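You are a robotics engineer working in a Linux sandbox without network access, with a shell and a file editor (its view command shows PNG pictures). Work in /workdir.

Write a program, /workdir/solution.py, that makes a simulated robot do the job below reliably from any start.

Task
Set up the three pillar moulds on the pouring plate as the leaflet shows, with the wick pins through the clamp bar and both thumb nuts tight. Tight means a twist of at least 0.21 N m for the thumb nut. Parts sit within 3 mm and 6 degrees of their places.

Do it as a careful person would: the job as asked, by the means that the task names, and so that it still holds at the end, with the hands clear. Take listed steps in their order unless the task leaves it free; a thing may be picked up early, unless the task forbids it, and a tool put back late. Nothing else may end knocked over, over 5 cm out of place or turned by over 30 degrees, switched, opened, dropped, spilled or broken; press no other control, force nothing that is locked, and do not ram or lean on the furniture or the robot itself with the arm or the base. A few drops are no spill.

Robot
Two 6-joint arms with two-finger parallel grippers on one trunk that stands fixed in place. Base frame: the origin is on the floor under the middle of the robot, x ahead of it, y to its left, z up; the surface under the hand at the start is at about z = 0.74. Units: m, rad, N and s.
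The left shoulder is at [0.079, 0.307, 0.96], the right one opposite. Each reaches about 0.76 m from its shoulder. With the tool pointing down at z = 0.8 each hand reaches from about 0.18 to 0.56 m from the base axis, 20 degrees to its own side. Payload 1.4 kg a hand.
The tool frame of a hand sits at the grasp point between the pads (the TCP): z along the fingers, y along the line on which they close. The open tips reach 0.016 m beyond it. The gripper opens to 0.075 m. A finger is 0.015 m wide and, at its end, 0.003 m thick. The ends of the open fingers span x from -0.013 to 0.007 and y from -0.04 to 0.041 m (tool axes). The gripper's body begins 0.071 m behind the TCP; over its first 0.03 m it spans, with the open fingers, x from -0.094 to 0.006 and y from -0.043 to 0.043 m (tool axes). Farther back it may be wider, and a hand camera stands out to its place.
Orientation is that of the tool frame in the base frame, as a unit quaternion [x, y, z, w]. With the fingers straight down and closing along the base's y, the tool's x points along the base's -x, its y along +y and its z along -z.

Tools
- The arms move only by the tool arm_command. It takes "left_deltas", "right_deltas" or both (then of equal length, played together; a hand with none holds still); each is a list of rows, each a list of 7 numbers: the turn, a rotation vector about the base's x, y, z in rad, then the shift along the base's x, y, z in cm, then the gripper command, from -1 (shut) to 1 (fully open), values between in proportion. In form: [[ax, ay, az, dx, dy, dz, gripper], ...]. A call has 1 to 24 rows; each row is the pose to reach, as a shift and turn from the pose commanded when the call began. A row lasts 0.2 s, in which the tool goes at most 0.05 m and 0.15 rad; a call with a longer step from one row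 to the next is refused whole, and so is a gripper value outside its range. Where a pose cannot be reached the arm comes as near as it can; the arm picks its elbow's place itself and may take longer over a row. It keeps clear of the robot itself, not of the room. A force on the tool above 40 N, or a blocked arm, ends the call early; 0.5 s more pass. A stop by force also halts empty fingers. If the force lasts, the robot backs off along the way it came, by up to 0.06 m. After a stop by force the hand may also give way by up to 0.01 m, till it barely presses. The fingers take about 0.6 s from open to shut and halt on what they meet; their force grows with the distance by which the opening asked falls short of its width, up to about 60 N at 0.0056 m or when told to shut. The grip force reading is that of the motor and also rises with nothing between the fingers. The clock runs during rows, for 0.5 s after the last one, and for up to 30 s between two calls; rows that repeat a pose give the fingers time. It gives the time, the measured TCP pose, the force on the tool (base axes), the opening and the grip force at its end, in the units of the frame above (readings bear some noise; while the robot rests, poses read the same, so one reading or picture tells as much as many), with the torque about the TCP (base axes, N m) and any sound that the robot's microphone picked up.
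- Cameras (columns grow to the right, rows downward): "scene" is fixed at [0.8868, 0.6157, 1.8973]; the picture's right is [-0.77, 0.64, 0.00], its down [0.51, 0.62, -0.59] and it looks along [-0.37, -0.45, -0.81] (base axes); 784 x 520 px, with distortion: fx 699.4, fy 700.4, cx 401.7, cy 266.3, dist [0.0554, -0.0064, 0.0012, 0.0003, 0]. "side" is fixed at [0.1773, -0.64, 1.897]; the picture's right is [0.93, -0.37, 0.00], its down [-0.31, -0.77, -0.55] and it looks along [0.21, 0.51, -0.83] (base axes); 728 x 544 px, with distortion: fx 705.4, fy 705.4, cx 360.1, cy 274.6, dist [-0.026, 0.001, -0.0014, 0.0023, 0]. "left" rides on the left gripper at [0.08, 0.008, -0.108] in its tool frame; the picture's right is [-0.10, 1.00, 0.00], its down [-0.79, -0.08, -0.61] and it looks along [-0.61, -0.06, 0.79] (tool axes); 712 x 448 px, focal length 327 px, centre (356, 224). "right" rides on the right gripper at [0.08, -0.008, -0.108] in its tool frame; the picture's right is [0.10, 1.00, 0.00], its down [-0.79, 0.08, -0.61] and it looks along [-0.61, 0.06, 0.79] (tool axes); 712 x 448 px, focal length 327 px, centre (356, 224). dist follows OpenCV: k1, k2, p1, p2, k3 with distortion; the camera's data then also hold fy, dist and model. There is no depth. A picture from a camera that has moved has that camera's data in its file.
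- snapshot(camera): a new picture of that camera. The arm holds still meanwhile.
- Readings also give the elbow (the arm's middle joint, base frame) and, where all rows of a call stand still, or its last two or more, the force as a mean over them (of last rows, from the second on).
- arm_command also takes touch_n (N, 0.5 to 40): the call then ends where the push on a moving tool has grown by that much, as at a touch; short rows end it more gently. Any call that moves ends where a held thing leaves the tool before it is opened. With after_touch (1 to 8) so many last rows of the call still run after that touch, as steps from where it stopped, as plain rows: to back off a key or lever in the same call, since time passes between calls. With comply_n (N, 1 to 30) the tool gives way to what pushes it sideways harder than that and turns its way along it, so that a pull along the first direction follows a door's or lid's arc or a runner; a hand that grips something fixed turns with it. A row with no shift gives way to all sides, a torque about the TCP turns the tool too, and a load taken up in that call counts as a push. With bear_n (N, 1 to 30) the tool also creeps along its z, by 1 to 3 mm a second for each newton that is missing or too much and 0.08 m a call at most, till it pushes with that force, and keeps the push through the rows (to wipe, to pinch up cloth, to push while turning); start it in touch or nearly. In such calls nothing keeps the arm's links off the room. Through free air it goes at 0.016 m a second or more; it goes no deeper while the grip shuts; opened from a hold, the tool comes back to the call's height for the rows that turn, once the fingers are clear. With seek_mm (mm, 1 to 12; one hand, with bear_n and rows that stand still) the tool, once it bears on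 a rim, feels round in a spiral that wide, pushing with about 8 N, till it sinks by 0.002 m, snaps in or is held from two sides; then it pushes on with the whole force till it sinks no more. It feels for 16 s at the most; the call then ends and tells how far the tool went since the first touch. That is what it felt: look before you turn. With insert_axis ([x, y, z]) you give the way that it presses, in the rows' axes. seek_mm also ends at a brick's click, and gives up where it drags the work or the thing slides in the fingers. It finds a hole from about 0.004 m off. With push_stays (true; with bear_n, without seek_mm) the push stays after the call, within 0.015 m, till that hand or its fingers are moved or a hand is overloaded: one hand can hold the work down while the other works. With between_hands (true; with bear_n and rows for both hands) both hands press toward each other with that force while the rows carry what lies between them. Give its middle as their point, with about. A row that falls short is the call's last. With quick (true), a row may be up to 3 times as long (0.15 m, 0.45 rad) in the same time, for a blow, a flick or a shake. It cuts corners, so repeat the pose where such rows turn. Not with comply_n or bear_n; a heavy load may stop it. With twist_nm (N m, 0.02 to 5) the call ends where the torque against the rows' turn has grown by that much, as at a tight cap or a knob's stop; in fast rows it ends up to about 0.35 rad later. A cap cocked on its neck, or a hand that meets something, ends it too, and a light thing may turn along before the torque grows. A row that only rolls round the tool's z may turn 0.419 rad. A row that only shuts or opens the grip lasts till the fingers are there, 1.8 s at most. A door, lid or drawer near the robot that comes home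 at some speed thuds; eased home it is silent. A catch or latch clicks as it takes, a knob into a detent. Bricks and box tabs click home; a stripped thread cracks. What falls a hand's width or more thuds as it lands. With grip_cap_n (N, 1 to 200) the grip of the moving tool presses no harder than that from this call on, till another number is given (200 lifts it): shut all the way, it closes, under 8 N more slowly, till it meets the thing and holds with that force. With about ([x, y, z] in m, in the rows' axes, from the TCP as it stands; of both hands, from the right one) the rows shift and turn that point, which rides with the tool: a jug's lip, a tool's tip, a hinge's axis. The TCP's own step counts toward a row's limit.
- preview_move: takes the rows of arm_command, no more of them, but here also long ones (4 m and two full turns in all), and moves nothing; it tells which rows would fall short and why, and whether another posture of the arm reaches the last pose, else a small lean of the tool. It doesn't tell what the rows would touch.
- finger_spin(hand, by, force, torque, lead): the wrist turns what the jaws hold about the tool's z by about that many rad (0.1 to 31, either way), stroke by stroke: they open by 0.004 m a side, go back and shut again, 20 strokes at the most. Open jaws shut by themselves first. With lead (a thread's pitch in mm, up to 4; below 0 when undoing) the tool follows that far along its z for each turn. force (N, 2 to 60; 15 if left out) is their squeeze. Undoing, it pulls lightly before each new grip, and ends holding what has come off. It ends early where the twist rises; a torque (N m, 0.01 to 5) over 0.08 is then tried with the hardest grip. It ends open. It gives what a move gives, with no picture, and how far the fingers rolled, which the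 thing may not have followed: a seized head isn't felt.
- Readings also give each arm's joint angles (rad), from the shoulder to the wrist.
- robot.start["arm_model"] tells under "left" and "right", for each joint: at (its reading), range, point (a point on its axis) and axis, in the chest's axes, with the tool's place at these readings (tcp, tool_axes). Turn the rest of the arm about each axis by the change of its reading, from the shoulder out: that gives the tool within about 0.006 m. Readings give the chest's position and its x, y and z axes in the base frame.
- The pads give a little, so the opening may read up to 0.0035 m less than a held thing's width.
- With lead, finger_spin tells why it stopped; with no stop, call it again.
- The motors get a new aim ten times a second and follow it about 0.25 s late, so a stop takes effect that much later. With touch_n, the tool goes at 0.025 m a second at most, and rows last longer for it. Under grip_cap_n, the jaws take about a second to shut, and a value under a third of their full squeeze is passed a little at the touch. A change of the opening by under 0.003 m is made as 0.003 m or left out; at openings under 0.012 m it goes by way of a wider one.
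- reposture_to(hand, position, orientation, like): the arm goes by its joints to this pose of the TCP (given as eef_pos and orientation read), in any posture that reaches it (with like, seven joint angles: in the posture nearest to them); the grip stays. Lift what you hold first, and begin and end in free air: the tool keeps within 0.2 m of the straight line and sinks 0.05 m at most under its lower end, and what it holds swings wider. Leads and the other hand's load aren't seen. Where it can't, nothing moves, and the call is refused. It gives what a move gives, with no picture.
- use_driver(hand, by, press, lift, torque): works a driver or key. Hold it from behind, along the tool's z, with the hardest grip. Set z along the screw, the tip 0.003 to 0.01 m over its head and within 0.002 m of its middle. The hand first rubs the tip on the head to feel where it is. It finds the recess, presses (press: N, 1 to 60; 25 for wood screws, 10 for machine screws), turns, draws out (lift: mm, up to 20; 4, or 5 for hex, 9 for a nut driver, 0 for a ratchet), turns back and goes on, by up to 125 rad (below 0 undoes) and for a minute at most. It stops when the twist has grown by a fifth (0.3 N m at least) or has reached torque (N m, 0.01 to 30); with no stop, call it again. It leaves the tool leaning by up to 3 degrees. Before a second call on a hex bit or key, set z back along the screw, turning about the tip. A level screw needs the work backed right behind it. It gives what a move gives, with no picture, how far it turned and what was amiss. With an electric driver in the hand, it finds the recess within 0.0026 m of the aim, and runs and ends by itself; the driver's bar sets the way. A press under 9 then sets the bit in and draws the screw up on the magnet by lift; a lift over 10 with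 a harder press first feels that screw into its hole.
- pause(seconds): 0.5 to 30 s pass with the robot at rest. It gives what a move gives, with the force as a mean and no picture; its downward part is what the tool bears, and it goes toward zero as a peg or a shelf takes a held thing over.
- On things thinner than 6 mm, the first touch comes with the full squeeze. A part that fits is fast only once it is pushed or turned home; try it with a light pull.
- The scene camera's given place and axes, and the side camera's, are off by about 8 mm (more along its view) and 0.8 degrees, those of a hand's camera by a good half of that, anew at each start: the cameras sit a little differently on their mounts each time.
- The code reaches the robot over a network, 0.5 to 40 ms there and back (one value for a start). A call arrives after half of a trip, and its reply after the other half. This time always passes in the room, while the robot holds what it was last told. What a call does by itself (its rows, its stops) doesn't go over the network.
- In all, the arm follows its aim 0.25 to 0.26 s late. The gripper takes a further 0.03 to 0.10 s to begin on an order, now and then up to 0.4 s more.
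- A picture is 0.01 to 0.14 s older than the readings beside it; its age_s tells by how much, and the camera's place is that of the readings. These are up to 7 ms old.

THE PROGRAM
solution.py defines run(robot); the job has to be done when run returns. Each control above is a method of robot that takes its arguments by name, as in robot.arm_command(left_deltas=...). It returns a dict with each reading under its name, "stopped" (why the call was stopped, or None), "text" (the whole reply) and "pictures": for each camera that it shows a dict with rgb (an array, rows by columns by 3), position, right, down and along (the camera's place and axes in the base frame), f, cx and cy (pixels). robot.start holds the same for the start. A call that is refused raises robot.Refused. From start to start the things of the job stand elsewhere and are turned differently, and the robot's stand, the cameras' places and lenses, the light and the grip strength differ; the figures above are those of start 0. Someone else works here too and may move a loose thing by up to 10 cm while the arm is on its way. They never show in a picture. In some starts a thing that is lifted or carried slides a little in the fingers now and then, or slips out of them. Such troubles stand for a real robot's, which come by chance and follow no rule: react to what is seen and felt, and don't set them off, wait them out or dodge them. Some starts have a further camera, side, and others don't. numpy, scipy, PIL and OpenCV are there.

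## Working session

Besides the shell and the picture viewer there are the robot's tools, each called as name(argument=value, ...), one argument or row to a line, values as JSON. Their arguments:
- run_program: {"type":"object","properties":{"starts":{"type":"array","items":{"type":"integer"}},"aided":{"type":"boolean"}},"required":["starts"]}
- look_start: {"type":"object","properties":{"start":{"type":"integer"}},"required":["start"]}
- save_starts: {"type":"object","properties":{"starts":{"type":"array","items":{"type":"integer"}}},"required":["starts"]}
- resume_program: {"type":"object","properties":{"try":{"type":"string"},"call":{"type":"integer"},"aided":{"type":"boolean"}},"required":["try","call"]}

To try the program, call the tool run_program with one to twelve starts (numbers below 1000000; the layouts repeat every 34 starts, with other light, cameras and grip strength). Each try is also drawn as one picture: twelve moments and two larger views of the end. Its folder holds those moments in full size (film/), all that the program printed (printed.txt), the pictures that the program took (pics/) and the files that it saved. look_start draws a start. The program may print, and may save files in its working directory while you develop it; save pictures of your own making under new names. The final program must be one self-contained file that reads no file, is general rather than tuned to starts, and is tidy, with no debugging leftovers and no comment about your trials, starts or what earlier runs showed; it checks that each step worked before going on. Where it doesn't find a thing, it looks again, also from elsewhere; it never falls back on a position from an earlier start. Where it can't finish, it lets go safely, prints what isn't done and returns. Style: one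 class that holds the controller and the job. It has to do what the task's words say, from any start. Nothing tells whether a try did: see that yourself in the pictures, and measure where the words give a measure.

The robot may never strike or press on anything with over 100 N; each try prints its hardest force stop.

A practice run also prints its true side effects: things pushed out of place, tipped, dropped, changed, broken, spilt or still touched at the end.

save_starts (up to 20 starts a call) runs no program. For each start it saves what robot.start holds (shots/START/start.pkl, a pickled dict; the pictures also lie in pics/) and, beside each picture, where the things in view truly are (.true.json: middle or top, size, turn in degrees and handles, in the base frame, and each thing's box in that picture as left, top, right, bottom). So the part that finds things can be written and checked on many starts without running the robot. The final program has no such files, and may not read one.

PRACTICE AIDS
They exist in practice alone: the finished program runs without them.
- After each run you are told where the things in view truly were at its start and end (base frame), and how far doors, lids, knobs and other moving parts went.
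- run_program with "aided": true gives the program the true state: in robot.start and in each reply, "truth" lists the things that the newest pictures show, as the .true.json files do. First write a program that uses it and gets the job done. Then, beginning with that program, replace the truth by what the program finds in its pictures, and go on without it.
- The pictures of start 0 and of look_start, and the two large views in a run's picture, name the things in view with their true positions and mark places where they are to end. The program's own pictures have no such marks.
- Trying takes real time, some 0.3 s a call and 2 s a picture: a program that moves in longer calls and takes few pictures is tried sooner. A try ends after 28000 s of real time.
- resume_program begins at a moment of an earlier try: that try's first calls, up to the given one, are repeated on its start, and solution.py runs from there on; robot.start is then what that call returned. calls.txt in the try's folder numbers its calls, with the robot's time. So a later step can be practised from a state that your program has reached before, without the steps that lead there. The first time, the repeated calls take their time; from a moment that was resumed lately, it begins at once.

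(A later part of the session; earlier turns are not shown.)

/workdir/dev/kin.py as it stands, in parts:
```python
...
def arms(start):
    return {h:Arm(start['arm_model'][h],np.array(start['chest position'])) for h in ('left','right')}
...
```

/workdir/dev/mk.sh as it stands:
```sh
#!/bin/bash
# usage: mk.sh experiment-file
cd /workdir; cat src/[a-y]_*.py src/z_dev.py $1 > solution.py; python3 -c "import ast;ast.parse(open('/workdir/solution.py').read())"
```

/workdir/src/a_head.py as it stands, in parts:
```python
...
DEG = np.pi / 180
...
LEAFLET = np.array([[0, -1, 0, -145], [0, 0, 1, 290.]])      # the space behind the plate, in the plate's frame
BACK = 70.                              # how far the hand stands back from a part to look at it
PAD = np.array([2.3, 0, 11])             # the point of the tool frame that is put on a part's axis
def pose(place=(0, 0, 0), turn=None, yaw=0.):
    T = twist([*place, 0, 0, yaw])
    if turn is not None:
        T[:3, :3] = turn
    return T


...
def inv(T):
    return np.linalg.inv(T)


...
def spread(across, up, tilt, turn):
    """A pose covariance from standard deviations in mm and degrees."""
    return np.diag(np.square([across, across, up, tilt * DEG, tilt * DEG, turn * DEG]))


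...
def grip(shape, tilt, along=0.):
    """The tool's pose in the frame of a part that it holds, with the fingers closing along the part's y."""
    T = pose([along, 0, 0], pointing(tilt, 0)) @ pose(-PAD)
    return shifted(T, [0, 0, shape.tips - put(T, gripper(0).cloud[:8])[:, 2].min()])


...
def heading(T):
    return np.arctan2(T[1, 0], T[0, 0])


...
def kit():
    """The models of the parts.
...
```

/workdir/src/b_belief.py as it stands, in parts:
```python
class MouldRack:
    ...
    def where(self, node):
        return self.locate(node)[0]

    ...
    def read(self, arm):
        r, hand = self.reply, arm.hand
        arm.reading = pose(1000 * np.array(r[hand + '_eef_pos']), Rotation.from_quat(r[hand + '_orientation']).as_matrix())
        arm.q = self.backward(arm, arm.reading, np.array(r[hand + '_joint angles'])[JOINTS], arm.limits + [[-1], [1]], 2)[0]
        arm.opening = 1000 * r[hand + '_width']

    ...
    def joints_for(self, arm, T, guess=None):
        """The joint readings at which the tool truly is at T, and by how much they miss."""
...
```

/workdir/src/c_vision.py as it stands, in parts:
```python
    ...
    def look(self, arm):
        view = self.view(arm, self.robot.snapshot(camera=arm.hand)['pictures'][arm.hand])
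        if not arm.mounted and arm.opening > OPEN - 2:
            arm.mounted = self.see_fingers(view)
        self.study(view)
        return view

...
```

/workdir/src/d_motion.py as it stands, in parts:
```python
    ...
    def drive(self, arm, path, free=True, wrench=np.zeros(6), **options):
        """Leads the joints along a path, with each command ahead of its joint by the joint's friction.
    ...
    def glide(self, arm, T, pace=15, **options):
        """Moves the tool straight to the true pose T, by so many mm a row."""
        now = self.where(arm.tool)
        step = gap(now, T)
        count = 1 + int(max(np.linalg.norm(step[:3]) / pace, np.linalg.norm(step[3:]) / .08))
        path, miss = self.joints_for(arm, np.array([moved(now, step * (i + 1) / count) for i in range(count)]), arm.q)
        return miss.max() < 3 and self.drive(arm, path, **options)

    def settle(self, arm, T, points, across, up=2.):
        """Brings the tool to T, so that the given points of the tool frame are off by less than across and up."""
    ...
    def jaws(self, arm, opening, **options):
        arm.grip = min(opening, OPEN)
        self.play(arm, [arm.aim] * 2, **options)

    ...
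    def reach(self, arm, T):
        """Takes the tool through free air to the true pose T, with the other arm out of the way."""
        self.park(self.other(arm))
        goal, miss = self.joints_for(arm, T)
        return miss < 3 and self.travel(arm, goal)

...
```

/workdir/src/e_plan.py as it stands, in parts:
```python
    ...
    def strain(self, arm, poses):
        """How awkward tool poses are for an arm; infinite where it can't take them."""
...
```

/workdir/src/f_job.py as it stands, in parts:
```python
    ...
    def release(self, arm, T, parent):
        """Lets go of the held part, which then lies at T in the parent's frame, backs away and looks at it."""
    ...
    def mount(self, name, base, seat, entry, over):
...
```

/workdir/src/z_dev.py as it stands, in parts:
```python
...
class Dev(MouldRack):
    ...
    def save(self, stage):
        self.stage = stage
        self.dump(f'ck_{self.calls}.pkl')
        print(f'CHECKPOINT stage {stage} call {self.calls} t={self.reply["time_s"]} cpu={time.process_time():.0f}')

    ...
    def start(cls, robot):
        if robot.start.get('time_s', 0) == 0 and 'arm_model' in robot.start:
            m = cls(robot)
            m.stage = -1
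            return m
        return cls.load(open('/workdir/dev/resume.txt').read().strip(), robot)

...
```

```bash
cd /workdir; grep -v -e look -e "press lag" -e jaws -e settle runs/025_start21/printed.txt | cut -c1-260
```

```text
CHECKPOINT stage 30 call 442 t=682.4 cpu=1
turned [1.12 0.9  3.77] [-0.08 -0.18  0.38] F [0.9, -1.2, -0.7] M [-0.06, 0.06, 0.02] 28.3 684.0
turned [ 1.24 -0.3   3.73] [-0.22 -0.03  0.63] F [-1.2, 0.5, 0.0] M [-0.12, 0.06, 0.02] 28.3 685.5
turned [1.24 0.24 3.71] [-0.19  0.13  0.35] F [-3.0, -0.5, 0.1] M [0.08, -0.08, 0.02] 28.3 687.1
turned [ 1.   -1.58  3.95] [0.06 0.19 0.18] F [0.6, 0.7, 1.5] M [0.01, -0.06, 0.05] 28.3 688.6
     truth [([0.455, 0.129, 0.822], -89.0, 0), ([0.455, 0.128, 0.867], -89.0, 1), ([0.457, -0.001, 0.876], -125.0, 1), ([0.453, 0.258, 0.88], -30.0, 1), ([0.453, 0.259, 0.893], 143.0, 0)]
   seen [ 0.78 -1.16  2.44] [-0.64 -0.15  0.22] F [0.6, 0.7, 1.5] M [0.01, -0.06, 0.05] 28.3 688.6
CHECKPOINT stage 31 call 451 t=696.5 cpu=1
turned [0.92 0.47 2.31] [ 0.19 -0.31  0.68] F [1.3, -1.0, -0.1] M [-0.13, 0.01, 0.08] 28.3 698.1
turned [ 0.76 -0.16  2.16] [-0.13 -0.14  0.44] F [-0.6, -0.1, 0.6] M [-0.12, -0.08, 0.08] 28.3 699.6
turned [1.04 0.4  2.34] [0.17 0.19 0.3 ] F [-1.7, -0.8, 0.2] M [0.01, -0.14, 0.05] 28.3 701.2
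turned [0.88 0.26 2.37] [0.36 0.02 0.23] F [-0.9, -0.1, -0.1] M [-0.01, -0.01, 0.03] 28.3 702.8
     truth [([0.455, 0.129, 0.822], -89.0, 0), ([0.455, 0.128, 0.867], -89.0, 1), ([0.457, -0.001, 0.876], -125.0, 1), ([0.453, 0.258, 0.88], -30.0, 1), ([0.453, 0.259, 0.893], 23.0, 0)]
   seen [ 0.53 -0.19  2.63] [-0.06 -0.11  0.13] F [-0.9, -0.1, -0.1] M [-0.01, -0.01, 0.03] 28.3 702.8
CHECKPOINT stage 32 call 461 t=711.8 cpu=2
turned [ 0.53 -0.43  1.85] [-0.2   0.02  0.67] F [0.3, -0.9, -1.6] M [-0.14, -0.05, 0.02] 28.3 713.3
turned [ 0.24 -1.56  1.64] [-0.1   0.15  0.48] F [-2.1, 1.1, 1.6] M [-0.16, 0.0, 0.04] 28.3 714.9
turned [0.06 0.08 1.71] [-0.19 -0.03  0.82] F [-0.6, -0.4, 0.5] M [-0.08, 0.12, 0.04] 28.3 716.4
turned [0.34 0.59 1.96] [0.17 0.22 0.19] F [-1.4, 0.3, -0.6] M [0.02, -0.08, 0.04] 28.3 718.0
     truth [([0.455, 0.129, 0.822], -89.0, 0), ([0.455, 0.128, 0.867], -89.0, 1), ([0.457, -0.001, 0.876], -125.0, 1), ([0.453, 0.258, 0.88], -30.0, 1), ([0.453, 0.259, 0.892], -97.0, 0)]
   seen [0.41 0.02 1.87] [-0.03  0.09  0.16] F [-1.4, 0.3, -0.6] M [0.02, -0.08, 0.04] 28.3 718.0
CHECKPOINT stage 33 call 470 t=725.9 cpu=2
turned [1.45 0.24 1.96] [-0.11 -0.19  0.74] F [0.6, 0.5, -1.0] M [-0.21, -0.02, 0.02] 28.3 727.4
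turned [ 1.16 -0.41  1.57] [-0.27  0.18  0.37] F [-0.3, 0.1, -0.6] M [-0.01, -0.02, -0.03] 28.3 729.0
turned [ 0.76 -0.63  1.81] [-0.14  0.19  0.77] F [-0.1, -0.6, -0.7] M [-0.12, 0.13, 0.07] 28.3 730.5
turned [ 0.42 -0.4   1.98] [-0.11  0.18  0.49] F [0.4, -0.9, -0.6] M [-0.01, 0.09, 0.03] 28.3 732.1
     truth [([0.455, 0.129, 0.822], -89.0, 0), ([0.455, 0.128, 0.867], -89.0, 1), ([0.457, -0.001, 0.876], -125.0, 1), ([0.454, 0.259, 0.88], -31.0, 1), ([0.453, 0.259, 0.892], 143.0, 0)]
   seen [ 0.4  -0.27  1.93] [-0.13  0.07  0.46] F [0.4, -0.9, -0.6] M [-0.01, 0.09, 0.03] 28.3 732.1
CHECKPOINT stage 34 call 479 t=739.9 cpu=3
turned [ 1.61 -0.02  1.2 ] [-0.28 -0.23  0.12] F [1.2, -0.2, -1.0] M [-0.04, 0.01, 0.07] 28.3 741.5
turned [ 1.44 -0.2   1.64] [-0.34  0.01  0.42] F [1.4, -0.1, 0.2] M [-0.02, -0.04, 0.03] 28.3 743.1
turned [ 0.96 -0.91  1.46] [-0.31  0.05  0.58] F [0.1, -0.3, -0.3] M [-0.13, 0.14, 0.05] 28.3 744.7
turned [ 0.67 -0.55  1.71] [-0.05  0.19  0.5 ] F [-0.9, -0.4, -0.9] M [-0.08, 0.01, 0.06] 28.3 746.2
     truth [([0.455, 0.129, 0.822], -89.0, 0), ([0.455, 0.128, 0.867], -89.0, 1), ([0.457, -0.001, 0.877], -125.0, 1), ([0.454, 0.259, 0.879], -36.0, 1), ([0.453, 0.259, 0.891], 23.0, 0)]
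   seen [ 0.48 -0.54  1.85] [-0.06  0.1   0.45] F [-0.9, -0.4, -0.9] M [-0.08, 0.01, 0.06] 28.3 746.2
CHECKPOINT stage 35 call 488 t=754.1 cpu=3
turned [ 1.82 -0.    2.11] [-0.25 -0.18  0.55] F [1.0, -0.1, -0.7] M [-0.06, -0.07, 0.07] 28.3 755.6
turned [ 1.27 -0.29  1.94] [-0.37  0.07  0.32] F [1.4, -0.7, 0.2] M [-0.09, 0.12, 0.07] 28.3 757.2
turned [ 0.81 -0.64  1.95] [-0.12  0.18  0.68] F [0.9, -1.0, 1.6] M [-0.1, 0.14, 0.01] 28.3 758.8
turned [ 0.61 -0.34  2.01] [-0.04  0.18  0.16] F [-2.0, -0.8, -0.9] M [0.03, -0.05, 0.06] 28.3 760.3
     truth [([0.455, 0.129, 0.822], -89.0, 0), ([0.455, 0.128, 0.868], -89.0, 0), ([0.457, -0.001, 0.877], -126.0, 0), ([0.454, 0.259, 0.879], -43.0, 0), ([0.453, 0.259, 0.891], -98.0, 0)]
   seen [ 0.26 -0.24  1.15] [-0.34  0.01  0.1 ] F [-2.0, -0.8, -0.9] M [0.03, -0.05, 0.06] 28.3 760.3
CHECKPOINT stage 36 call 497 t=768.4 cpu=3
turned [ 1.62 -0.05  2.39] [-0.37 -0.3   0.54] F [3.7, -0.3, 0.3] M [-0.01, 0.04, 0.06] 28.3 770.0
turned [ 0.95 -0.45  1.9 ] [-0.41  0.1   0.47] F [-1.6, 0.4, -0.4] M [0.0, -0.05, 0.09] 28.3 771.5
turned [ 0.57 -0.7   2.08] [-0.14  0.29  0.22] F [-0.9, 0.0, 0.0] M [-0.07, 0.01, 0.0] 28.3 773.1
turned [ 0.06 -0.81  2.16] [-0.24  0.16  0.51] F [-2.1, 0.0, -0.1] M [-0.04, 0.0, 0.0] 28.3 774.8
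     truth [([0.455, 0.129, 0.822], -89.0, 0), ([0.455, 0.128, 0.868], -89.0, 0), ([0.457, -0.001, 0.878], -126.0, 0), ([0.454, 0.259, 0.879], -52.0, 0), ([0.453, 0.259, 0.891], 143.0, 0)]
   seen [ 0.42 -0.75  0.82] [-0.42 -0.23  0.49] F [-2.1, 0.0, -0.1] M [-0.04, 0.0, 0.0] 28.3 774.8
CHECKPOINT stage 37 call 506 t=782.9 cpu=4
turned [ 0.89 -0.12  1.83] [0.04 0.03 0.53] F [-1.3, -0.6, 0.4] M [0.0, -0.07, 0.01] 28.3 784.5
turned [ 0.34 -0.18  1.67] [0.01 0.09 0.38] F [0.1, -0.2, 1.3] M [-0.07, 0.06, 0.04] 28.3 786.0
turned [-0.08  0.08  1.56] [0.03 0.2  0.2 ] F [-1.3, -1.1, -0.7] M [0.14, -0.17, 0.03] 28.3 787.6
turned [0.24 0.54 1.81] [0.12 0.23 0.27] F [0.1, -0.2, 0.6] M [0.03, 0.07, 0.0] 28.3 789.1
     truth [([0.455, 0.129, 0.822], -89.0, 0), ([0.455, 0.128, 0.868], -89.0, 0), ([0.457, -0.001, 0.878], -125.0, 0), ([0.454, 0.259, 0.878], -53.0, 0), ([0.453, 0.259, 0.89], 22.0, 0)]
   seen [0.02 0.14 1.47] [0.07 0.21 0.27] F [0.1, -0.2, 0.6] M [0.03, 0.07, 0.0] 28.3 789.1
CHECKPOINT stage 38 call 515 t=797.4 cpu=4
turned [ 2.25 -0.05  1.68] [ 0.01 -0.41  0.49] F [1.0, -1.2, 0.3] M [0.05, 0.04, 0.02] 28.3 799.0
turned [ 1.77 -0.51  1.36] [-0.17 -0.06  0.45] F [-0.4, -1.1, 0.2] M [0.04, -0.07, 0.03] 28.3 800.5
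turned [ 0.75 -0.91  1.39] [-0.05  0.29  0.04] F [-1.2, -0.8, -0.4] M [0.05, -0.17, 0.05] 28.3 802.1
turned [-0.08 -0.71  1.43] [ 0.    0.3  -0.21] F [-1.8, -0.4, -0.8] M [0.04, -0.14, 0.01] 28.3 803.6
     truth [([0.455, 0.129, 0.822], -89.0, 0), ([0.455, 0.128, 0.868], -89.0, 0), ([0.458, 0.0, 0.879], -125.0, 0), ([0.453, 0.259, 0.878], -52.0, 0), ([0.453, 0.259, 0.89], -98.0, 0)]
   seen [ 0.37 -0.32  0.09] [-0.26  0.16 -0.29] F [-1.8, -0.4, -0.8] M [0.04, -0.14, 0.01] 28.3 803.6
```

```bash
cd /workdir; cat > src/g_nuts.py <<'E'

    # ---- The nuts ----

    def swing(self, point):
        """The hand, its grip and the clockwise run of headings with which a nut at a point is best turned."""
        best = Record(value=-np.inf)
        for arm in self.arms.values():
            yaws = np.arctan2(*(point - arm.points[0])[1::-1]) - np.arange(-20, 21) * STEP
            for tilt in np.arange(0, 61, 10) * DEG:
                link = grip(self.kit['thumb nut'], tilt)
                poses = np.array([pose(point, yaw=yaw) @ link for yaw in yaws])
                costs = np.maximum(self.strain(arm, poses), self.strain(arm, poses @ pose([0, 0, -30])))
                for count in (4, 8, 12, 16, 20):
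                    worst = np.lib.stride_tricks.sliding_window_view(costs, count + 1).max(1)
                    value = 1.5 * np.log(count) - worst.min() - 2 * tilt
                    if value > best.value:
                        best = Record(value=value, arm=arm, link=link, yaws=yaws[worst.argmin():][:count + 1])
        return best

    def twist_felt(self, arm, nut):
        """The torque with which the hand at rest turns a nut clockwise."""
        lever = (self.where(arm.tool) - self.where(nut))[:3, 3] / 1000
        return self.reply[arm.hand + '_wrist_torque'][2] + np.cross(lever, self.reply[arm.hand + '_ft_force'])[2]
E
sed -i 's/^BACK = 70. /STEP = 7.5 * DEG                        # by how much a nut is turned in a row\nBACK = 70. /' src/a_head.py
cat > dev/x10.py <<'E'


def tru(m):
    print('     truth', [(x['centre'], x.get('yaw'), x.get('tilt')) for x in m.now if x['name'][-3:] in ('nut', 'lar', 'bar', 'ate') and x['centre'][2] > .82])


def strokes(m, nut, count, sub=20):
    sw = m.swing(m.where(nut)[:3, 3])
    arm = sw.arm
    print(arm.hand, sw.value, sw.yaws[[0, -1]] / DEG, sw.link[:3, 2])

    def at(yaws, dz=0):
        return np.array([pose(m.where(nut)[:3, 3] + [0, 0, dz], yaw=y) @ sw.link for y in yaws])

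    arm.grip = 41
    m.reach(arm, at(sw.yaws[:1])[0] @ pose([0, 0, -30]))
    m.look(arm)
    m.glide(arm, at(sw.yaws[:1])[0], pace=8)
    for k in range(count):
        m.settle(arm, at(sw.yaws[:1])[0], PAD[None], 1.2)
        m.jaws(arm, 0, grip_cap_n=40)
        if sub < 20:
            m.save(60)
        for i in range(1, len(sw.yaws), sub):
            path = m.joints_for(arm, at(sw.yaws[i:i + sub], -1), arm.q)[0]
            m.drive(arm, path, free=False, twist_nm=.15)
            print('turned', round(heading(m.where(arm.tool) @ inv(sw.link)) / DEG, 1), round(m.twist_felt(arm, nut), 2), m.reply[arm.hand + '_ft_force'], round(arm.opening, 1), m.reply['time_s'], time.time() % 10000)
            if m.reply['stopped'] or m.twist_felt(arm, nut) > .15:
                print(m.reply['text'])
                m.look(arm); tru(m)
                m.save(61)
                return
        m.jaws(arm, 39)
        m.drive(arm, m.joints_for(arm, at(sw.yaws[::-1][1:]), arm.q)[0])
        m.P[nut.block, nut.block] += spread(0, .6, 0, 0)
        m.look(arm); tru(m)
        print('  height', nut.T[2, 3] - 130)


def run(robot):
    m = Dev.start(robot)
    arm = m.arms['left']
    A = arm.load
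    m.release(arm, pose([-130, 0, 131.5]), m.plate)
    A.placed = True
    B = m.mount('thumb nut', m.plate, pose([130, 0, 135]), 7.5, 25)
    m.save(55)
    strokes(m, B, 5)
    m.save(56)
    strokes(m, B, 8, 4)
E
dev/mk.sh dev/x10.py; echo /workdir/runs/025_start21/ck_515.pkl > dev/resume.txt
```

```text
(no output)
```

resume_program(
  try="025_start21",
  call=515,
  aided=true,
)

```text
start 21: the program ran to its end; ended at 1006 s after 119 calls; force stops 0; side effects: none; picture: runs/026_start21/film.png
truly, at the start (base frame, m): pouring plate middle [0.455, 0.129, 0.822], turned -89.0 degrees; hexagon seal middle [0.391, 0.358, 0.761], turned -89.0 degrees; wick pin middle [0.49, 0.45, 0.805], turned -89.0 degrees; hexagon mould tube middle [0.3, -0.104, 0.793], turned -89.0 degrees; round seal middle [0.291, 0.356, 0.761], turned -89.0 degrees; wick pin middle [0.39, 0.448, 0.805], turned -89.0 degrees; round mould tube middle [0.5, -0.1, 0.793], turned -89.0 degrees; square seal middle [0.491, 0.36, 0.761], turned -89.0 degrees; wick pin middle [0.29, 0.446, 0.805], turned -89.0 degrees; square mould tube middle [0.4, -0.102, 0.793], turned -89.0 degrees; clamp bar middle [0.305, 0.126, 0.757], turned -89.0 degrees; nylon collar middle [0.301, -0.194, 0.755], turned -89.0 degrees; nylon collar middle [0.366, -0.193, 0.755], turned -89.0 degrees; thumb nut middle [0.436, -0.191, 0.758], turned -89.0 degrees; thumb nut middle [0.506, -0.19, 0.758], turned -89.0 degrees; lavender pane middle [0.553, 0.62, 0.807], turned -90.0 degrees
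truly, at the end (base frame, m): pouring plate middle [0.455, 0.129, 0.822], turned -89.0 degrees; hexagon seal middle [0.454, 0.207, 0.773], turned -149.0 degrees; wick pin middle [0.453, 0.207, 0.829], turned -154.0 degrees; hexagon mould tube middle [0.454, 0.207, 0.818], turned -89.0 degrees; round seal middle [0.455, 0.13, 0.774], turned -178.0 degrees; wick pin middle [0.455, 0.128, 0.83], turned -142.0 degrees; round mould tube middle [0.455, 0.128, 0.818], turned -68.0 degrees; square seal middle [0.457, 0.051, 0.773], turned -89.0 degrees; wick pin middle [0.456, 0.051, 0.829], turned -146.0 degrees; square mould tube middle [0.456, 0.051, 0.817], turned 2.0 degrees; clamp bar middle [0.455, 0.128, 0.868], turned -89.0 degrees; nylon collar middle [0.457, -0.001, 0.878], turned -125.0 degrees; nylon collar middle [0.454, 0.259, 0.878], turned -53.0 degrees; thumb nut middle [0.453, 0.259, 0.89], turned 22.0 degrees; thumb nut middle [0.458, -0.001, 0.89], turned -174.0 degrees; pillar mould work board middle [0.395, 0.128, 0.745], turned -89.0 degrees
22.0, 0), ([0.458, -0.001, 0.891], -179.0, 0)]
  height 1.9145813844636166
  settle True 0 [[-0.8, -0.0, 0.6]] sag [-0.  4. -6.  2. -2. -1.] fr [2. 6. 4. 5. 3. 3.]
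  jaws 0 28.6 38.2 967.1
CHECKPOINT stage 60 call 611 t=967.1 cpu=8
turned 67.8 -0.06 [3.6, 3.1, 1.2] 28.6 968.7 1597.0348756313324
turned 37.8 0.06 [0.2, -0.7, -1.2] 28.5 970.2 1603.187396287918
turned 7.6 -0.0 [0.7, 0.3, 2.2] 28.3 971.8 1609.0948429107666
turned -22.6 0.0 [-1.1, -1.1, 0.5] 28.3 973.4 1615.6330363750458
  jaws 39 39.4 0.1 974.3
  look 618 right t=978.3 al=True [ 0.5 -0.6 -0.2] [-0.1 -0.  -0.1] ppl0.58 cba0.63 stu0.64 rtu0.61 tnu0.66 cco0.71 0.4
     truth [([0.455, 0.129, 0.822], -89.0, 0), ([0.455, 0.128, 0.868], -89.0, 0), ([0.457, -0.001, 0.878], -125.0, 0), ([0.454, 0.259, 0.878], -53.0, 0), ([0.453, 0.259, 0.89], 22.0, 0), ([0.458, -0.001, 0.891], 64.0, 0)]
  height 1.5726235353553761
  settle True 0 [[0.5, 0.3, -0.1]] sag [ -0.   5. -10.   5.  -0.  -1.] fr [2. 7. 4. 5. 3. 3.]
  jaws 0 28.3 37.5 980.0
CHECKPOINT stage 60 call 619 t=980.0 cpu=9
turned 67.5 -0.02 [1.7, 0.9, 1.2] 28.3 982.0 1634.144448041916
turned 37.9 -0.01 [1.9, 0.2, 2.3] 28.3 983.5 1640.503877878189
turned 8.1 0.04 [-1.2, -0.9, 1.1] 28.3 985.1 1646.6846046447754
turned -22.1 0.0 [-1.0, -0.9, -0.1] 28.3 986.6 1652.684743642807
  jaws 39 39.4 0.1 987.8
  look 626 right t=991.7 al=True [0.1 0.  0.2] [-0.   0.   0.1] ppl0.59 cba0.64 stu0.66 rtu0.63 tnu0.67 cco0.73 0.3
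     truth [([0.455, 0.129, 0.822], -89.0, 0), ([0.455, 0.128, 0.868], -89.0, 0), ([0.458, -0.001, 0.878], -125.0, 0), ([0.454, 0.259, 0.878], -53.0, 0), ([0.453, 0.259, 0.89], 22.0, 0), ([0.458, -0.001, 0.891], -54.0, 0)]
  height 1.223909752048769
  settle True 0 [[-0.0, -0.4, 0.6]] sag [-0.  4. -8.  4. -2. -3.] fr [2. 6. 4. 5. 3. 3.]
  jaws 0 28.5 34.3 993.9
CHECKPOINT stage 60 call 627 t=993.9 cpu=9
turned 68.0 0.07 [0.6, 0.2, 0.1] 28.5 995.9 1671.894451379776
turned 37.6 0.01 [-1.1, -1.3, -2.0] 28.5 997.5 1678.6041541099548
turned 7.4 0.03 [0.8, -1.8, -0.1] 28.5 999.0 1685.7144870758057
turned -22.4 0.02 [0.5, 0.5, 0.5] 28.5 1000.6 1691.9981031417847
  jaws 39 39.4 0.0 1001.7
  look 634 right t=1005.7 al=True [-0.4  0.3  0.1] [ 0.1 -0.   0. ] ppl0.58 cba0.62 stu0.63 rtu0.64 tnu0.66 cco0.70 0.3
     truth [([0.455, 0.129, 0.822], -89.0, 0), ([0.455, 0.128, 0.868], -89.0, 0), ([0.457, -0.001, 0.878], -125.0, 0), ([0.454, 0.259, 0.878], -53.0, 0), ([0.453, 0.259, 0.89], 22.0, 0), ([0.458, -0.001, 0.89], -174.0, 0)]
  height 0.8297060172561999
```

```bash
cd /workdir; grep -v -e "press lag" -e jaws -e settle runs/026_start21/printed.txt | cut -c1-260
```

```text
  look 519 left t=801.3 al=True [-1.2  0.6 -0.3] [ 0.2 -0.3  0.1] cba0.62 cco0.48 tnu0.66 0.2
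thumb nut plan 1.2656034404077614 right 20.0
  look 522 right t=810.9 al=True [-0.6 -0.9  0.3] [ 0.  -0.1  0.1] ppl0.63 tnu0.68 0.1
  look 524 right t=812.7 al=True [ 0.5  0.7 -0. ] [-0. -0.  0.] tnu0.67 0.2
  look 529 right t=820.4 al=True [ 0.1 -0.6 -1.1] [ 0.2  0.1 -0.2] ppl0.68 cba0.69 stu0.70 rtu0.62 htu0.65 tnu0.66 tnu0.67 cco0.68 0.3
  look 531 right t=822.1 al=True [-0.1  0.1  0.2] [0.  0.1 0. ] ppl0.68 cba0.68 stu0.70 rtu0.63 htu0.66 cco0.39 tnu0.66 tnu0.67 cco0.65 0.4
  lowered [ 0.26 -0.3   1.84] [-0.18  0.05  0.02] [1.4, 0.3, 2.1] 28.8
  inserted [-1.    0.43  0.32] [ 0.24 -0.06 -0.15] [0.6, -0.7, 7.3] 28.8
  look 534 right t=825.6 al=True [ 0.5 -0.3  0.7] [ 0.  -0.2 -0. ] ppl0.66 cba0.67 stu0.70 rtu0.64 htu0.66 cco0.47 tnu0.67 tnu0.68 cco0.65 0.3
  seen at [ 0.28 -0.16  1.24] [ 0.26 -0.23 -0.2 ]
  look 538 right t=829.8 al=True [-0.6  0.  -0.7] [0.  0.1 0. ] ppl0.67 cba0.69 stu0.71 rtu0.63 htu0.65 tnu0.69 cco0.65 0.3
  released at [-0.4   0.87  0.23] [  0.07   0.   120.  ]
CHECKPOINT stage 55 call 538 t=829.8 cpu=3
right 2.952678234503032 [ 97.45 -22.55] [ 0.34  0.   -0.94]
  look 540 right t=834.3 al=True [-1.3  0.8 -0.5] [-0.1 -0.4  0.3] ppl0.58 cba0.64 stu0.62 rtu0.64 tnu0.64 cco0.73 0.3
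turned -22.2 0.0 [-1.2, -1.5, -0.3] 29.0 842.6 1329.8375489711761
  look 547 right t=847.7 al=True [-0.4  0.7  0. ] [-0.1 -0.1 -0.1] ppl0.57 cba0.64 stu0.65 rtu0.59 tnu0.64 cco0.68 0.4
     truth [([0.455, 0.129, 0.822], -89.0, 0), ([0.455, 0.128, 0.868], -89.0, 0), ([0.457, -0.001, 0.878], -125.0, 0), ([0.454, 0.259, 0.878], -53.0, 0), ([0.453, 0.259, 0.89], 23.0, 0), ([0.458, -0.001, 0.895], 173.0, 0)]
  height 5.3030567713577454
turned -22.5 0.06 [0.8, 0.3, 0.3] 29.0 854.7 1350.6052792072296
  look 552 right t=859.8 al=True [ 0.1 -0.5 -0.2] [-0.1 -0.   0. ] ppl0.60 cba0.63 stu0.63 rtu0.63 tnu0.66 cco0.65 0.3
     truth [([0.455, 0.129, 0.822], -89.0, 0), ([0.455, 0.128, 0.868], -89.0, 0), ([0.457, -0.001, 0.878], -125.0, 0), ([0.454, 0.259, 0.878], -53.0, 0), ([0.453, 0.259, 0.89], 23.0, 0), ([0.458, -0.001, 0.895], 53.0, 0)]
  height 5.060792046151903
turned -22.3 0.04 [0.1, 0.1, 1.1] 29.0 866.2 1370.8369765281677
  look 557 right t=871.3 al=True [-0.1  0.9  0.3] [0.1 0.  0.1] ppl0.58 cba0.65 stu0.64 rtu0.62 tnu0.67 cco0.71 0.3
     truth [([0.455, 0.129, 0.822], -89.0, 0), ([0.455, 0.128, 0.868], -89.0, 0), ([0.458, -0.001, 0.878], -125.0, 0), ([0.454, 0.259, 0.878], -53.0, 0), ([0.453, 0.259, 0.89], 23.0, 0), ([0.458, -0.001, 0.894], -67.0, 0)]
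  height 4.591023685451404
turned -22.4 0.01 [-0.1, -0.9, 0.7] 29.0 877.8 1391.5252449512482
  look 562 right t=882.9 al=True [ 0.  -0.1  0.1] [-0.1 -0.  -0. ] ppl0.58 cba0.64 stu0.64 rtu0.61 tnu0.66 cco0.68 0.3
     truth [([0.455, 0.129, 0.822], -89.0, 0), ([0.455, 0.128, 0.868], -89.0, 0), ([0.457, -0.001, 0.878], -125.0, 0), ([0.454, 0.259, 0.878], -53.0, 0), ([0.453, 0.259, 0.89], 23.0, 0), ([0.458, -0.001, 0.894], 174.0, 0)]
  height 4.105677031397732
turned -22.5 -0.03 [1.3, -0.2, 1.2] 29.0 890.6 1417.917508840561
  look 567 right t=895.7 al=True [-0.  -0.  -0.1] [ 0. -0.  0.] ppl0.57 cba0.62 stu0.64 rtu0.62 tnu0.67 cco0.71 0.3
     truth [([0.455, 0.129, 0.822], -89.0, 0), ([0.455, 0.128, 0.868], -89.0, 0), ([0.457, -0.001, 0.878], -125.0, 0), ([0.454, 0.259, 0.878], -53.0, 0), ([0.453, 0.259, 0.89], 23.0, 0), ([0.458, -0.001, 0.893], 54.0, 0)]
  height 3.7648081084325327
CHECKPOINT stage 56 call 567 t=895.7 cpu=6
right 2.9462786398740572 [ 97.4 -22.6] [ 0.34  0.   -0.94]
  look 569 right t=897.8 al=True [-0.1 -0.3  0.1] [0.  0.  0.1] ppl0.59 cba0.65 stu0.67 rtu0.66 tnu0.65 cco0.72 0.3
CHECKPOINT stage 60 call 571 t=901.2 cpu=6
turned 67.7 0.04 [0.3, 0.0, -0.8] 29.0 902.8 1433.294825553894
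turned 38.1 0.03 [-0.7, 1.0, -3.0] 29.0 904.3 1438.501053094864
turned 7.6 0.06 [1.0, 0.7, -0.6] 29.0 905.9 1443.7229499816895
turned -22.3 0.06 [1.7, -0.4, -0.7] 29.0 907.4 1449.4940004348755
  look 578 right t=912.5 al=True [-0.1  0.6  0.1] [-0.   0.1  0. ] ppl0.57 cba0.64 stu0.62 rtu0.62 tnu0.67 cco0.69 0.4
     truth [([0.455, 0.129, 0.822], -89.0, 0), ([0.455, 0.128, 0.868], -89.0, 0), ([0.457, -0.001, 0.878], -125.0, 0), ([0.454, 0.259, 0.878], -53.0, 0), ([0.453, 0.259, 0.89], 23.0, 0), ([0.458, -0.001, 0.893], -65.0, 0)]
  height 3.4503939992028165
CHECKPOINT stage 60 call 579 t=914.1 cpu=7
turned 67.9 0.01 [0.4, 0.5, 1.4] 29.0 916.0 1464.1708393096924
turned 38.1 0.03 [0.1, 1.1, -0.6] 29.0 917.6 1470.0364303588867
turned 7.9 0.01 [-1.2, 0.0, -0.3] 29.0 919.2 1476.1504600048065
turned -22.1 0.02 [-0.4, -1.2, 0.3] 29.0 920.7 1482.0781662464142
  look 586 right t=925.8 al=True [-0.1 -0.  -0.2] [ 0.  -0.1 -0.1] ppl0.58 cba0.64 stu0.63 rtu0.63 tnu0.66 cco0.69 0.3
     truth [([0.455, 0.129, 0.822], -89.0, 0), ([0.455, 0.128, 0.868], -89.0, 0), ([0.457, -0.001, 0.878], -125.0, 0), ([0.454, 0.259, 0.878], -53.0, 0), ([0.453, 0.259, 0.89], 23.0, 0), ([0.458, -0.001, 0.893], 176.0, 0)]
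  height 3.1049505282429664
CHECKPOINT stage 60 call 587 t=927.5 cpu=7
turned 67.9 0.02 [-0.8, -0.3, -0.7] 29.0 929.5 1497.1000380516052
turned 37.9 0.04 [1.1, 0.4, 0.9] 29.0 931.0 1503.1559283733368
turned 8.0 0.05 [0.1, -0.7, -0.7] 29.0 932.6 1508.9665923118591
turned -22.0 0.01 [0.2, -0.4, 0.5] 29.0 934.1 1514.9158945083618
  look 594 right t=939.2 al=True [ 0.1 -0.1  0. ] [-0.  0.  0.] ppl0.57 cba0.65 stu0.63 rtu0.64 tnu0.67 cco0.70 0.3
     truth [([0.455, 0.129, 0.822], -89.0, 0), ([0.455, 0.128, 0.868], -89.0, 0), ([0.457, -0.001, 0.878], -125.0, 0), ([0.454, 0.259, 0.878], -53.0, 0), ([0.453, 0.259, 0.89], 22.0, 0), ([0.458, -0.001, 0.892], 58.0, 0)]
  height 2.6509979805933597
CHECKPOINT stage 60 call 595 t=940.9 cpu=7
turned 67.6 0.1 [-3.1, -2.8, -1.4] 28.8 942.5 1529.5359735488892
turned 37.8 0.02 [-0.4, -0.1, 0.3] 28.8 944.0 1535.9281594753265
turned 8.1 0.03 [-1.0, -1.5, 0.2] 28.8 945.6 1543.0495390892029
turned -22.1 0.07 [-1.3, -1.8, -0.4] 28.8 947.1 1549.8555846214294
  look 602 right t=952.2 al=True [ 0.1 -0.1  0.3] [ 0.  -0.  -0.1] ppl0.60 cba0.65 stu0.62 rtu0.61 tnu0.67 cco0.74 0.3
     truth [([0.455, 0.129, 0.822], -89.0, 0), ([0.455, 0.128, 0.868], -89.0, 0), ([0.457, -0.001, 0.878], -125.0, 0), ([0.454, 0.259, 0.878], -53.0, 0), ([0.453, 0.259, 0.89], 22.0, 0), ([0.458, -0.001, 0.892], -60.0, 0)]
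  height 2.250807139922699
CHECKPOINT stage 60 call 603 t=954.0 cpu=8
turned 67.6 0.06 [1.2, 1.5, 0.6] 28.6 955.5 1565.0631573200226
turned 37.6 0.01 [1.3, 0.5, 1.6] 28.6 957.1 1571.1552600860596
turned 7.6 0.03 [-0.4, -1.5, 0.4] 28.6 958.6 1576.9990832805634
turned -22.6 -0.02 [-3.7, -3.6, 0.1] 28.6 960.2 1582.8727328777313
  look 610 right t=965.4 al=True [-0.3  0.3  0. ] [0. 0. 0.] ppl0.58 cba0.63 stu0.65 rtu0.63 tnu0.66 cco0.72 0.3
     truth [([0.455, 0.129, 0.822], -89.0, 0), ([0.455, 0.128, 0.868], -89.0, 0), ([0.457, -0.001, 0.878], -125.0, 0), ([0.454, 0.259, 0.878], -53.0, 0), ([0.453, 0.259, 0.89], 22.0, 0), ([0.458, -0.001, 0.891], -179.0, 0)]
  height 1.9145813844636166
CHECKPOINT stage 60 call 611 t=967.1 cpu=8
turned 67.8 -0.06 [3.6, 3.1, 1.2] 28.6 968.7 1597.0348756313324
turned 37.8 0.06 [0.2, -0.7, -1.2] 28.5 970.2 1603.187396287918
turned 7.6 -0.0 [0.7, 0.3, 2.2] 28.3 971.8 1609.0948429107666
turned -22.6 0.0 [-1.1, -1.1, 0.5] 28.3 973.4 1615.6330363750458
  look 618 right t=978.3 al=True [ 0.5 -0.6 -0.2] [-0.1 -0.  -0.1] ppl0.58 cba0.63 stu0.64 rtu0.61 tnu0.66 cco0.71 0.4
     truth [([0.455, 0.129, 0.822], -89.0, 0), ([0.455, 0.128, 0.868], -89.0, 0), ([0.457, -0.001, 0.878], -125.0, 0), ([0.454, 0.259, 0.878], -53.0, 0), ([0.453, 0.259, 0.89], 22.0, 0), ([0.458, -0.001, 0.891], 64.0, 0)]
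  height 1.5726235353553761
CHECKPOINT stage 60 call 619 t=980.0 cpu=9
turned 67.5 -0.02 [1.7, 0.9, 1.2] 28.3 982.0 1634.144448041916
turned 37.9 -0.01 [1.9, 0.2, 2.3] 28.3 983.5 1640.503877878189
turned 8.1 0.04 [-1.2, -0.9, 1.1] 28.3 985.1 1646.6846046447754
turned -22.1 0.0 [-1.0, -0.9, -0.1] 28.3 986.6 1652.684743642807
  look 626 right t=991.7 al=True [0.1 0.  0.2] [-0.   0.   0.1] ppl0.59 cba0.64 stu0.66 rtu0.63 tnu0.67 cco0.73 0.3
     truth [([0.455, 0.129, 0.822], -89.0, 0), ([0.455, 0.128, 0.868], -89.0, 0), ([0.458, -0.001, 0.878], -125.0, 0), ([0.454, 0.259, 0.878], -53.0, 0), ([0.453, 0.259, 0.89], 22.0, 0), ([0.458, -0.001, 0.891], -54.0, 0)]
  height 1.223909752048769
CHECKPOINT stage 60 call 627 t=993.9 cpu=9
turned 68.0 0.07 [0.6, 0.2, 0.1] 28.5 995.9 1671.894451379776
turned 37.6 0.01 [-1.1, -1.3, -2.0] 28.5 997.5 1678.6041541099548
turned 7.4 0.03 [0.8, -1.8, -0.1] 28.5 999.0 1685.7144870758057
turned -22.4 0.02 [0.5, 0.5, 0.5] 28.5 1000.6 1691.9981031417847
  look 634 right t=1005.7 al=True [-0.4  0.3  0.1] [ 0.1 -0.   0. ] ppl0.58 cba0.62 stu0.63 rtu0.64 tnu0.66 cco0.70 0.3
     truth [([0.455, 0.129, 0.822], -89.0, 0), ([0.455, 0.128, 0.868], -89.0, 0), ([0.457, -0.001, 0.878], -125.0, 0), ([0.454, 0.259, 0.878], -53.0, 0), ([0.453, 0.259, 0.89], 22.0, 0), ([0.458, -0.001, 0.89], -174.0, 0)]
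  height 0.8297060172561999
```

```bash
cd /workdir; python3 - <<'E'
s=open('dev/x10.py').read()
s=s[:s.index("def run(robot):")]+'''def run(robot):
    m = Dev.start(robot)
    B = max((t for t in m.things if t.name == 'thumb nut'), key=lambda t: t.T[0, 3])
    m.jaws(m.arms['right'], 39)
    strokes(m, B, 6, 4)
'''
open('dev/x11.py','w').write(s)
E
dev/mk.sh dev/x11.py; echo /workdir/runs/026_start21/ck_627.pkl > dev/resume.txt
```

```text
(no output)
```

resume_program(
  try="026_start21",
  call=627,
  aided=true,
)

```text
start 21: the program ran to its end; ended at 1087 s after 58 calls; force stops 0; side effects: none; picture: runs/027_start21/film.png
truly, at the start (base frame, m): pouring plate middle [0.455, 0.129, 0.822], turned -89.0 degrees; hexagon seal middle [0.391, 0.358, 0.761], turned -89.0 degrees; wick pin middle [0.49, 0.45, 0.805], turned -89.0 degrees; hexagon mould tube middle [0.3, -0.104, 0.793], turned -89.0 degrees; round seal middle [0.291, 0.356, 0.761], turned -89.0 degrees; wick pin middle [0.39, 0.448, 0.805], turned -89.0 degrees; round mould tube middle [0.5, -0.1, 0.793], turned -89.0 degrees; square seal middle [0.491, 0.36, 0.761], turned -89.0 degrees; wick pin middle [0.29, 0.446, 0.805], turned -89.0 degrees; square mould tube middle [0.4, -0.102, 0.793], turned -89.0 degrees; clamp bar middle [0.305, 0.126, 0.757], turned -89.0 degrees; nylon collar middle [0.301, -0.194, 0.755], turned -89.0 degrees; nylon collar middle [0.366, -0.193, 0.755], turned -89.0 degrees; thumb nut middle [0.436, -0.191, 0.758], turned -89.0 degrees; thumb nut middle [0.506, -0.19, 0.758], turned -89.0 degrees; lavender pane middle [0.553, 0.62, 0.807], turned -90.0 degrees
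truly, at the end (base frame, m): pouring plate middle [0.455, 0.129, 0.822], turned -89.0 degrees; hexagon seal middle [0.454, 0.207, 0.773], turned -149.0 degrees; wick pin middle [0.453, 0.207, 0.829], turned -154.0 degrees; hexagon mould tube middle [0.454, 0.207, 0.818], turned -89.0 degrees; round seal middle [0.455, 0.13, 0.773], turned -178.0 degrees; wick pin middle [0.455, 0.129, 0.829], turned -142.0 degrees; round mould tube middle [0.455, 0.129, 0.818], turned -68.0 degrees; square seal middle [0.457, 0.051, 0.773], turned -89.0 degrees; wick pin middle [0.456, 0.051, 0.829], turned -146.0 degrees; square mould tube middle [0.457, 0.051, 0.817], turned 2.0 degrees; clamp bar middle [0.456, 0.129, 0.867], turned -89.0 degrees; nylon collar middle [0.458, 0.0, 0.876], turned -125.0 degrees; nylon collar middle [0.453, 0.26, 0.878], turned -53.0 degrees; thumb nut middle [0.453, 0.259, 0.89], turned 23.0 degrees; thumb nut middle [0.458, -0.001, 0.888], turned -53.0 degrees; pillar mould work board middle [0.395, 0.128, 0.745], turned -89.0 degrees
89], 22.0, 0), ([0.458, -0.001, 0.889], -53.0, 0)]
  height 0.38741360600226926
  settle True 0 [[-0.8, -0.4, 1.6]] sag [-1.  3. -5.  2.  0.  0.] fr [2. 7. 5. 4. 3. 2.]
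  jaws 0 28.5 33.9 1045.7
CHECKPOINT stage 60 call 659 t=1045.7 cpu=3
turned 67.8 0.02 [3.2, 3.2, 0.3] 28.5 1047.8 2243.799882888794
turned 37.6 0.04 [-0.6, 1.0, 0.7] 28.5 1049.4 2250.7095205783844
turned 7.5 0.07 [4.2, 2.1, 2.2] 28.5 1051.0 2257.6028394699097
turned -22.7 0.0 [2.5, 2.1, 0.8] 28.5 1052.5 2263.586590528488
  jaws 39 39.4 0.0 1053.7
  look 666 right t=1057.6 al=True [0.1 0.2 0.3] [-0. -0.  0.] ppl0.57 cba0.65 stu0.66 rtu0.67 tnu0.66 cco0.63 0.2
     truth [([0.455, 0.129, 0.822], -89.0, 0), ([0.456, 0.129, 0.867], -89.0, 0), ([0.458, 0.0, 0.877], -125.0, 0), ([0.454, 0.26, 0.878], -53.0, 0), ([0.453, 0.259, 0.89], 22.0, 0), ([0.458, -0.001, 0.889], -173.0, 0)]
  height 0.1573158763369804
  settle True 2 [[-0.7, -0.9, -0.4]] sag [ -0.   4. -11.   6.   0.  -1.] fr [2. 7. 3. 4. 3. 2.]
  jaws 0 28.5 33.5 1061.3
CHECKPOINT stage 60 call 669 t=1061.3 cpu=3
turned 67.9 0.04 [0.7, 0.8, 0.1] 28.5 1062.8 2280.408714056015
turned 37.6 0.06 [0.7, 0.5, 0.8] 28.5 1064.4 2286.9033331871033
turned 7.8 0.02 [-1.0, -0.8, 0.7] 28.5 1065.9 2293.597749710083
turned -22.6 0.04 [0.3, 0.2, -0.2] 28.5 1067.5 2300.646028280258
  jaws 39 38.5 0.0 1068.6
  look 676 right t=1072.6 al=True [-0.2 -0.2  0.1] [-0.  0. -0.] ppl0.56 cba0.65 stu0.66 rtu0.67 tnu0.65 cco0.56 0.3
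     truth [([0.455, 0.129, 0.822], -89.0, 0), ([0.456, 0.129, 0.867], -89.0, 0), ([0.458, 0.0, 0.876], -125.0, 0), ([0.453, 0.26, 0.878], -53.0, 0), ([0.453, 0.259, 0.89], 23.0, 0), ([0.458, -0.001, 0.889], 67.0, 0)]
  height -0.11436984877840928
  settle True 1 [[0.1, -0.6, 0.0]] sag [-1.  4. -9.  5. -1. -1.] fr [2. 7. 3. 4. 3. 3.]
  jaws 0 28.5 34.0 1075.5
CHECKPOINT stage 60 call 678 t=1075.5 cpu=4
turned 67.6 0.07 [1.3, 0.1, 0.8] 28.5 1077.0 2317.5493676662445
turned 37.8 -0.01 [-0.1, 0.4, -0.9] 28.5 1078.6 2324.37450838089
turned 7.7 0.03 [-1.5, -0.3, -0.1] 28.5 1080.2 2330.126689195633
turned -22.4 0.04 [-1.6, -1.2, 0.3] 28.5 1081.7 2335.205799102783
  jaws 39 39.4 0.1 1082.9
  look 685 right t=1086.8 al=True [0.1 0.1 0.1] [-0. -0.  0.] ppl0.58 cba0.66 stu0.67 rtu0.66 tnu0.66 cco0.44 0.3
     truth [([0.455, 0.129, 0.822], -89.0, 0), ([0.456, 0.129, 0.867], -89.0, 0), ([0.458, 0.0, 0.876], -125.0, 0), ([0.453, 0.26, 0.878], -53.0, 0), ([0.453, 0.259, 0.89], 23.0, 0), ([0.458, -0.001, 0.888], -53.0, 0)]
  height -0.5570563248905103
```

```bash
cd /workdir; grep -v -e "press lag" -e jaws -e settle -e look runs/027_start21/printed.txt | cut -c1-260
```

```text
right 2.9829526569222273 [ 97.37 -22.63] [ 0.34  0.   -0.94]
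CHECKPOINT stage 60 call 634 t=1004.4 cpu=2
turned 67.6 0.09 [3.5, 1.6, 1.7] 28.3 1006.0 2146.6345176696777
turned 37.8 0.03 [1.8, 1.7, 0.8] 28.3 1007.5 2151.9338660240173
turned 7.8 0.02 [-0.2, -1.9, 0.1] 28.3 1009.1 2157.059215068817
turned -22.2 0.0 [-0.3, 0.1, 2.1] 28.3 1010.6 2162.259694814682
     truth [([0.455, 0.129, 0.822], -89.0, 0), ([0.455, 0.128, 0.868], -89.0, 0), ([0.457, -0.001, 0.878], -125.0, 0), ([0.454, 0.259, 0.878], -53.0, 0), ([0.453, 0.259, 0.89], 22.0, 0), ([0.458, -0.001, 0.89], -173.0, 0)]
  height 0.9083861267201314
CHECKPOINT stage 60 call 643 t=1018.7 cpu=2
turned 67.7 0.04 [2.5, 0.9, 1.9] 28.5 1020.2 2178.2922551631927
turned 37.8 0.02 [0.8, 1.3, -1.2] 28.5 1021.8 2183.3452486991882
turned 7.7 -0.01 [-1.1, -1.4, -0.4] 28.5 1023.4 2188.9110889434814
turned -22.3 0.04 [0.5, -0.3, 0.8] 28.5 1024.9 2194.505791902542
     truth [([0.455, 0.129, 0.822], -89.0, 0), ([0.456, 0.128, 0.867], -89.0, 0), ([0.458, 0.0, 0.878], -125.0, 0), ([0.454, 0.259, 0.878], -53.0, 0), ([0.453, 0.259, 0.89], 22.0, 0), ([0.458, -0.001, 0.89], 67.0, 0)]
  height 0.5405044499723317
CHECKPOINT stage 60 call 651 t=1032.2 cpu=3
turned 67.6 0.01 [0.5, -0.3, 1.8] 28.3 1033.8 2209.080479860306
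turned 37.6 0.05 [1.3, 0.7, 1.0] 28.3 1035.3 2214.7442276477814
turned 7.4 0.01 [-3.6, -4.0, 0.3] 28.3 1036.9 2220.445977449417
turned -22.6 0.06 [-1.8, -2.9, -0.2] 28.3 1038.4 2226.2609729766846
     truth [([0.455, 0.129, 0.822], -89.0, 0), ([0.456, 0.129, 0.867], -89.0, 0), ([0.458, 0.0, 0.877], -125.0, 0), ([0.453, 0.259, 0.878], -53.0, 0), ([0.453, 0.259, 0.89], 22.0, 0), ([0.458, -0.001, 0.889], -53.0, 0)]
  height 0.38741360600226926
CHECKPOINT stage 60 call 659 t=1045.7 cpu=3
turned 67.8 0.02 [3.2, 3.2, 0.3] 28.5 1047.8 2243.799882888794
turned 37.6 0.04 [-0.6, 1.0, 0.7] 28.5 1049.4 2250.7095205783844
turned 7.5 0.07 [4.2, 2.1, 2.2] 28.5 1051.0 2257.6028394699097
turned -22.7 0.0 [2.5, 2.1, 0.8] 28.5 1052.5 2263.586590528488
     truth [([0.455, 0.129, 0.822], -89.0, 0), ([0.456, 0.129, 0.867], -89.0, 0), ([0.458, 0.0, 0.877], -125.0, 0), ([0.454, 0.26, 0.878], -53.0, 0), ([0.453, 0.259, 0.89], 22.0, 0), ([0.458, -0.001, 0.889], -173.0, 0)]
  height 0.1573158763369804
CHECKPOINT stage 60 call 669 t=1061.3 cpu=3
turned 67.9 0.04 [0.7, 0.8, 0.1] 28.5 1062.8 2280.408714056015
turned 37.6 0.06 [0.7, 0.5, 0.8] 28.5 1064.4 2286.9033331871033
turned 7.8 0.02 [-1.0, -0.8, 0.7] 28.5 1065.9 2293.597749710083
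turned -22.6 0.04 [0.3, 0.2, -0.2] 28.5 1067.5 2300.646028280258
     truth [([0.455, 0.129, 0.822], -89.0, 0), ([0.456, 0.129, 0.867], -89.0, 0), ([0.458, 0.0, 0.876], -125.0, 0), ([0.453, 0.26, 0.878], -53.0, 0), ([0.453, 0.259, 0.89], 23.0, 0), ([0.458, -0.001, 0.889], 67.0, 0)]
  height -0.11436984877840928
CHECKPOINT stage 60 call 678 t=1075.5 cpu=4
turned 67.6 0.07 [1.3, 0.1, 0.8] 28.5 1077.0 2317.5493676662445
turned 37.8 -0.01 [-0.1, 0.4, -0.9] 28.5 1078.6 2324.37450838089
turned 7.7 0.03 [-1.5, -0.3, -0.1] 28.5 1080.2 2330.126689195633
turned -22.4 0.04 [-1.6, -1.2, 0.3] 28.5 1081.7 2335.205799102783
     truth [([0.455, 0.129, 0.822], -89.0, 0), ([0.456, 0.129, 0.867], -89.0, 0), ([0.458, 0.0, 0.876], -125.0, 0), ([0.453, 0.26, 0.878], -53.0, 0), ([0.453, 0.259, 0.89], 23.0, 0), ([0.458, -0.001, 0.888], -53.0, 0)]
  height -0.5570563248905103
```

```bash
cd /workdir; ls runs; ls runs/027_start21/ck_*; cat dev/x11.py | tail -8; cat dev/resume.txt
```

```text
003_start7
004_start0
005_start0
006_start0
007_start21
008_start21
009_start21
010_start0
011_start21
012_start21
013_start21
014_start21
015_start21
016_start21
017_start21
018_start21
019_start21
020_start21
021_start21
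022_start21
023_start21
024_start21
025_start21
026_start21
027_start21
runs/027_start21/ck_634.pkl
runs/027_start21/ck_643.pkl
runs/027_start21/ck_651.pkl
runs/027_start21/ck_659.pkl
runs/027_start21/ck_669.pkl
runs/027_start21/ck_678.pkl
        print('  height', nut.T[2, 3] - 130)


def run(robot):
    m = Dev.start(robot)
    B = max((t for t in m.things if t.name == 'thumb nut'), key=lambda t: t.T[0, 3])
    m.jaws(m.arms['right'], 39)
    strokes(m, B, 6, 4)
/workdir/runs/026_start21/ck_627.pkl
```

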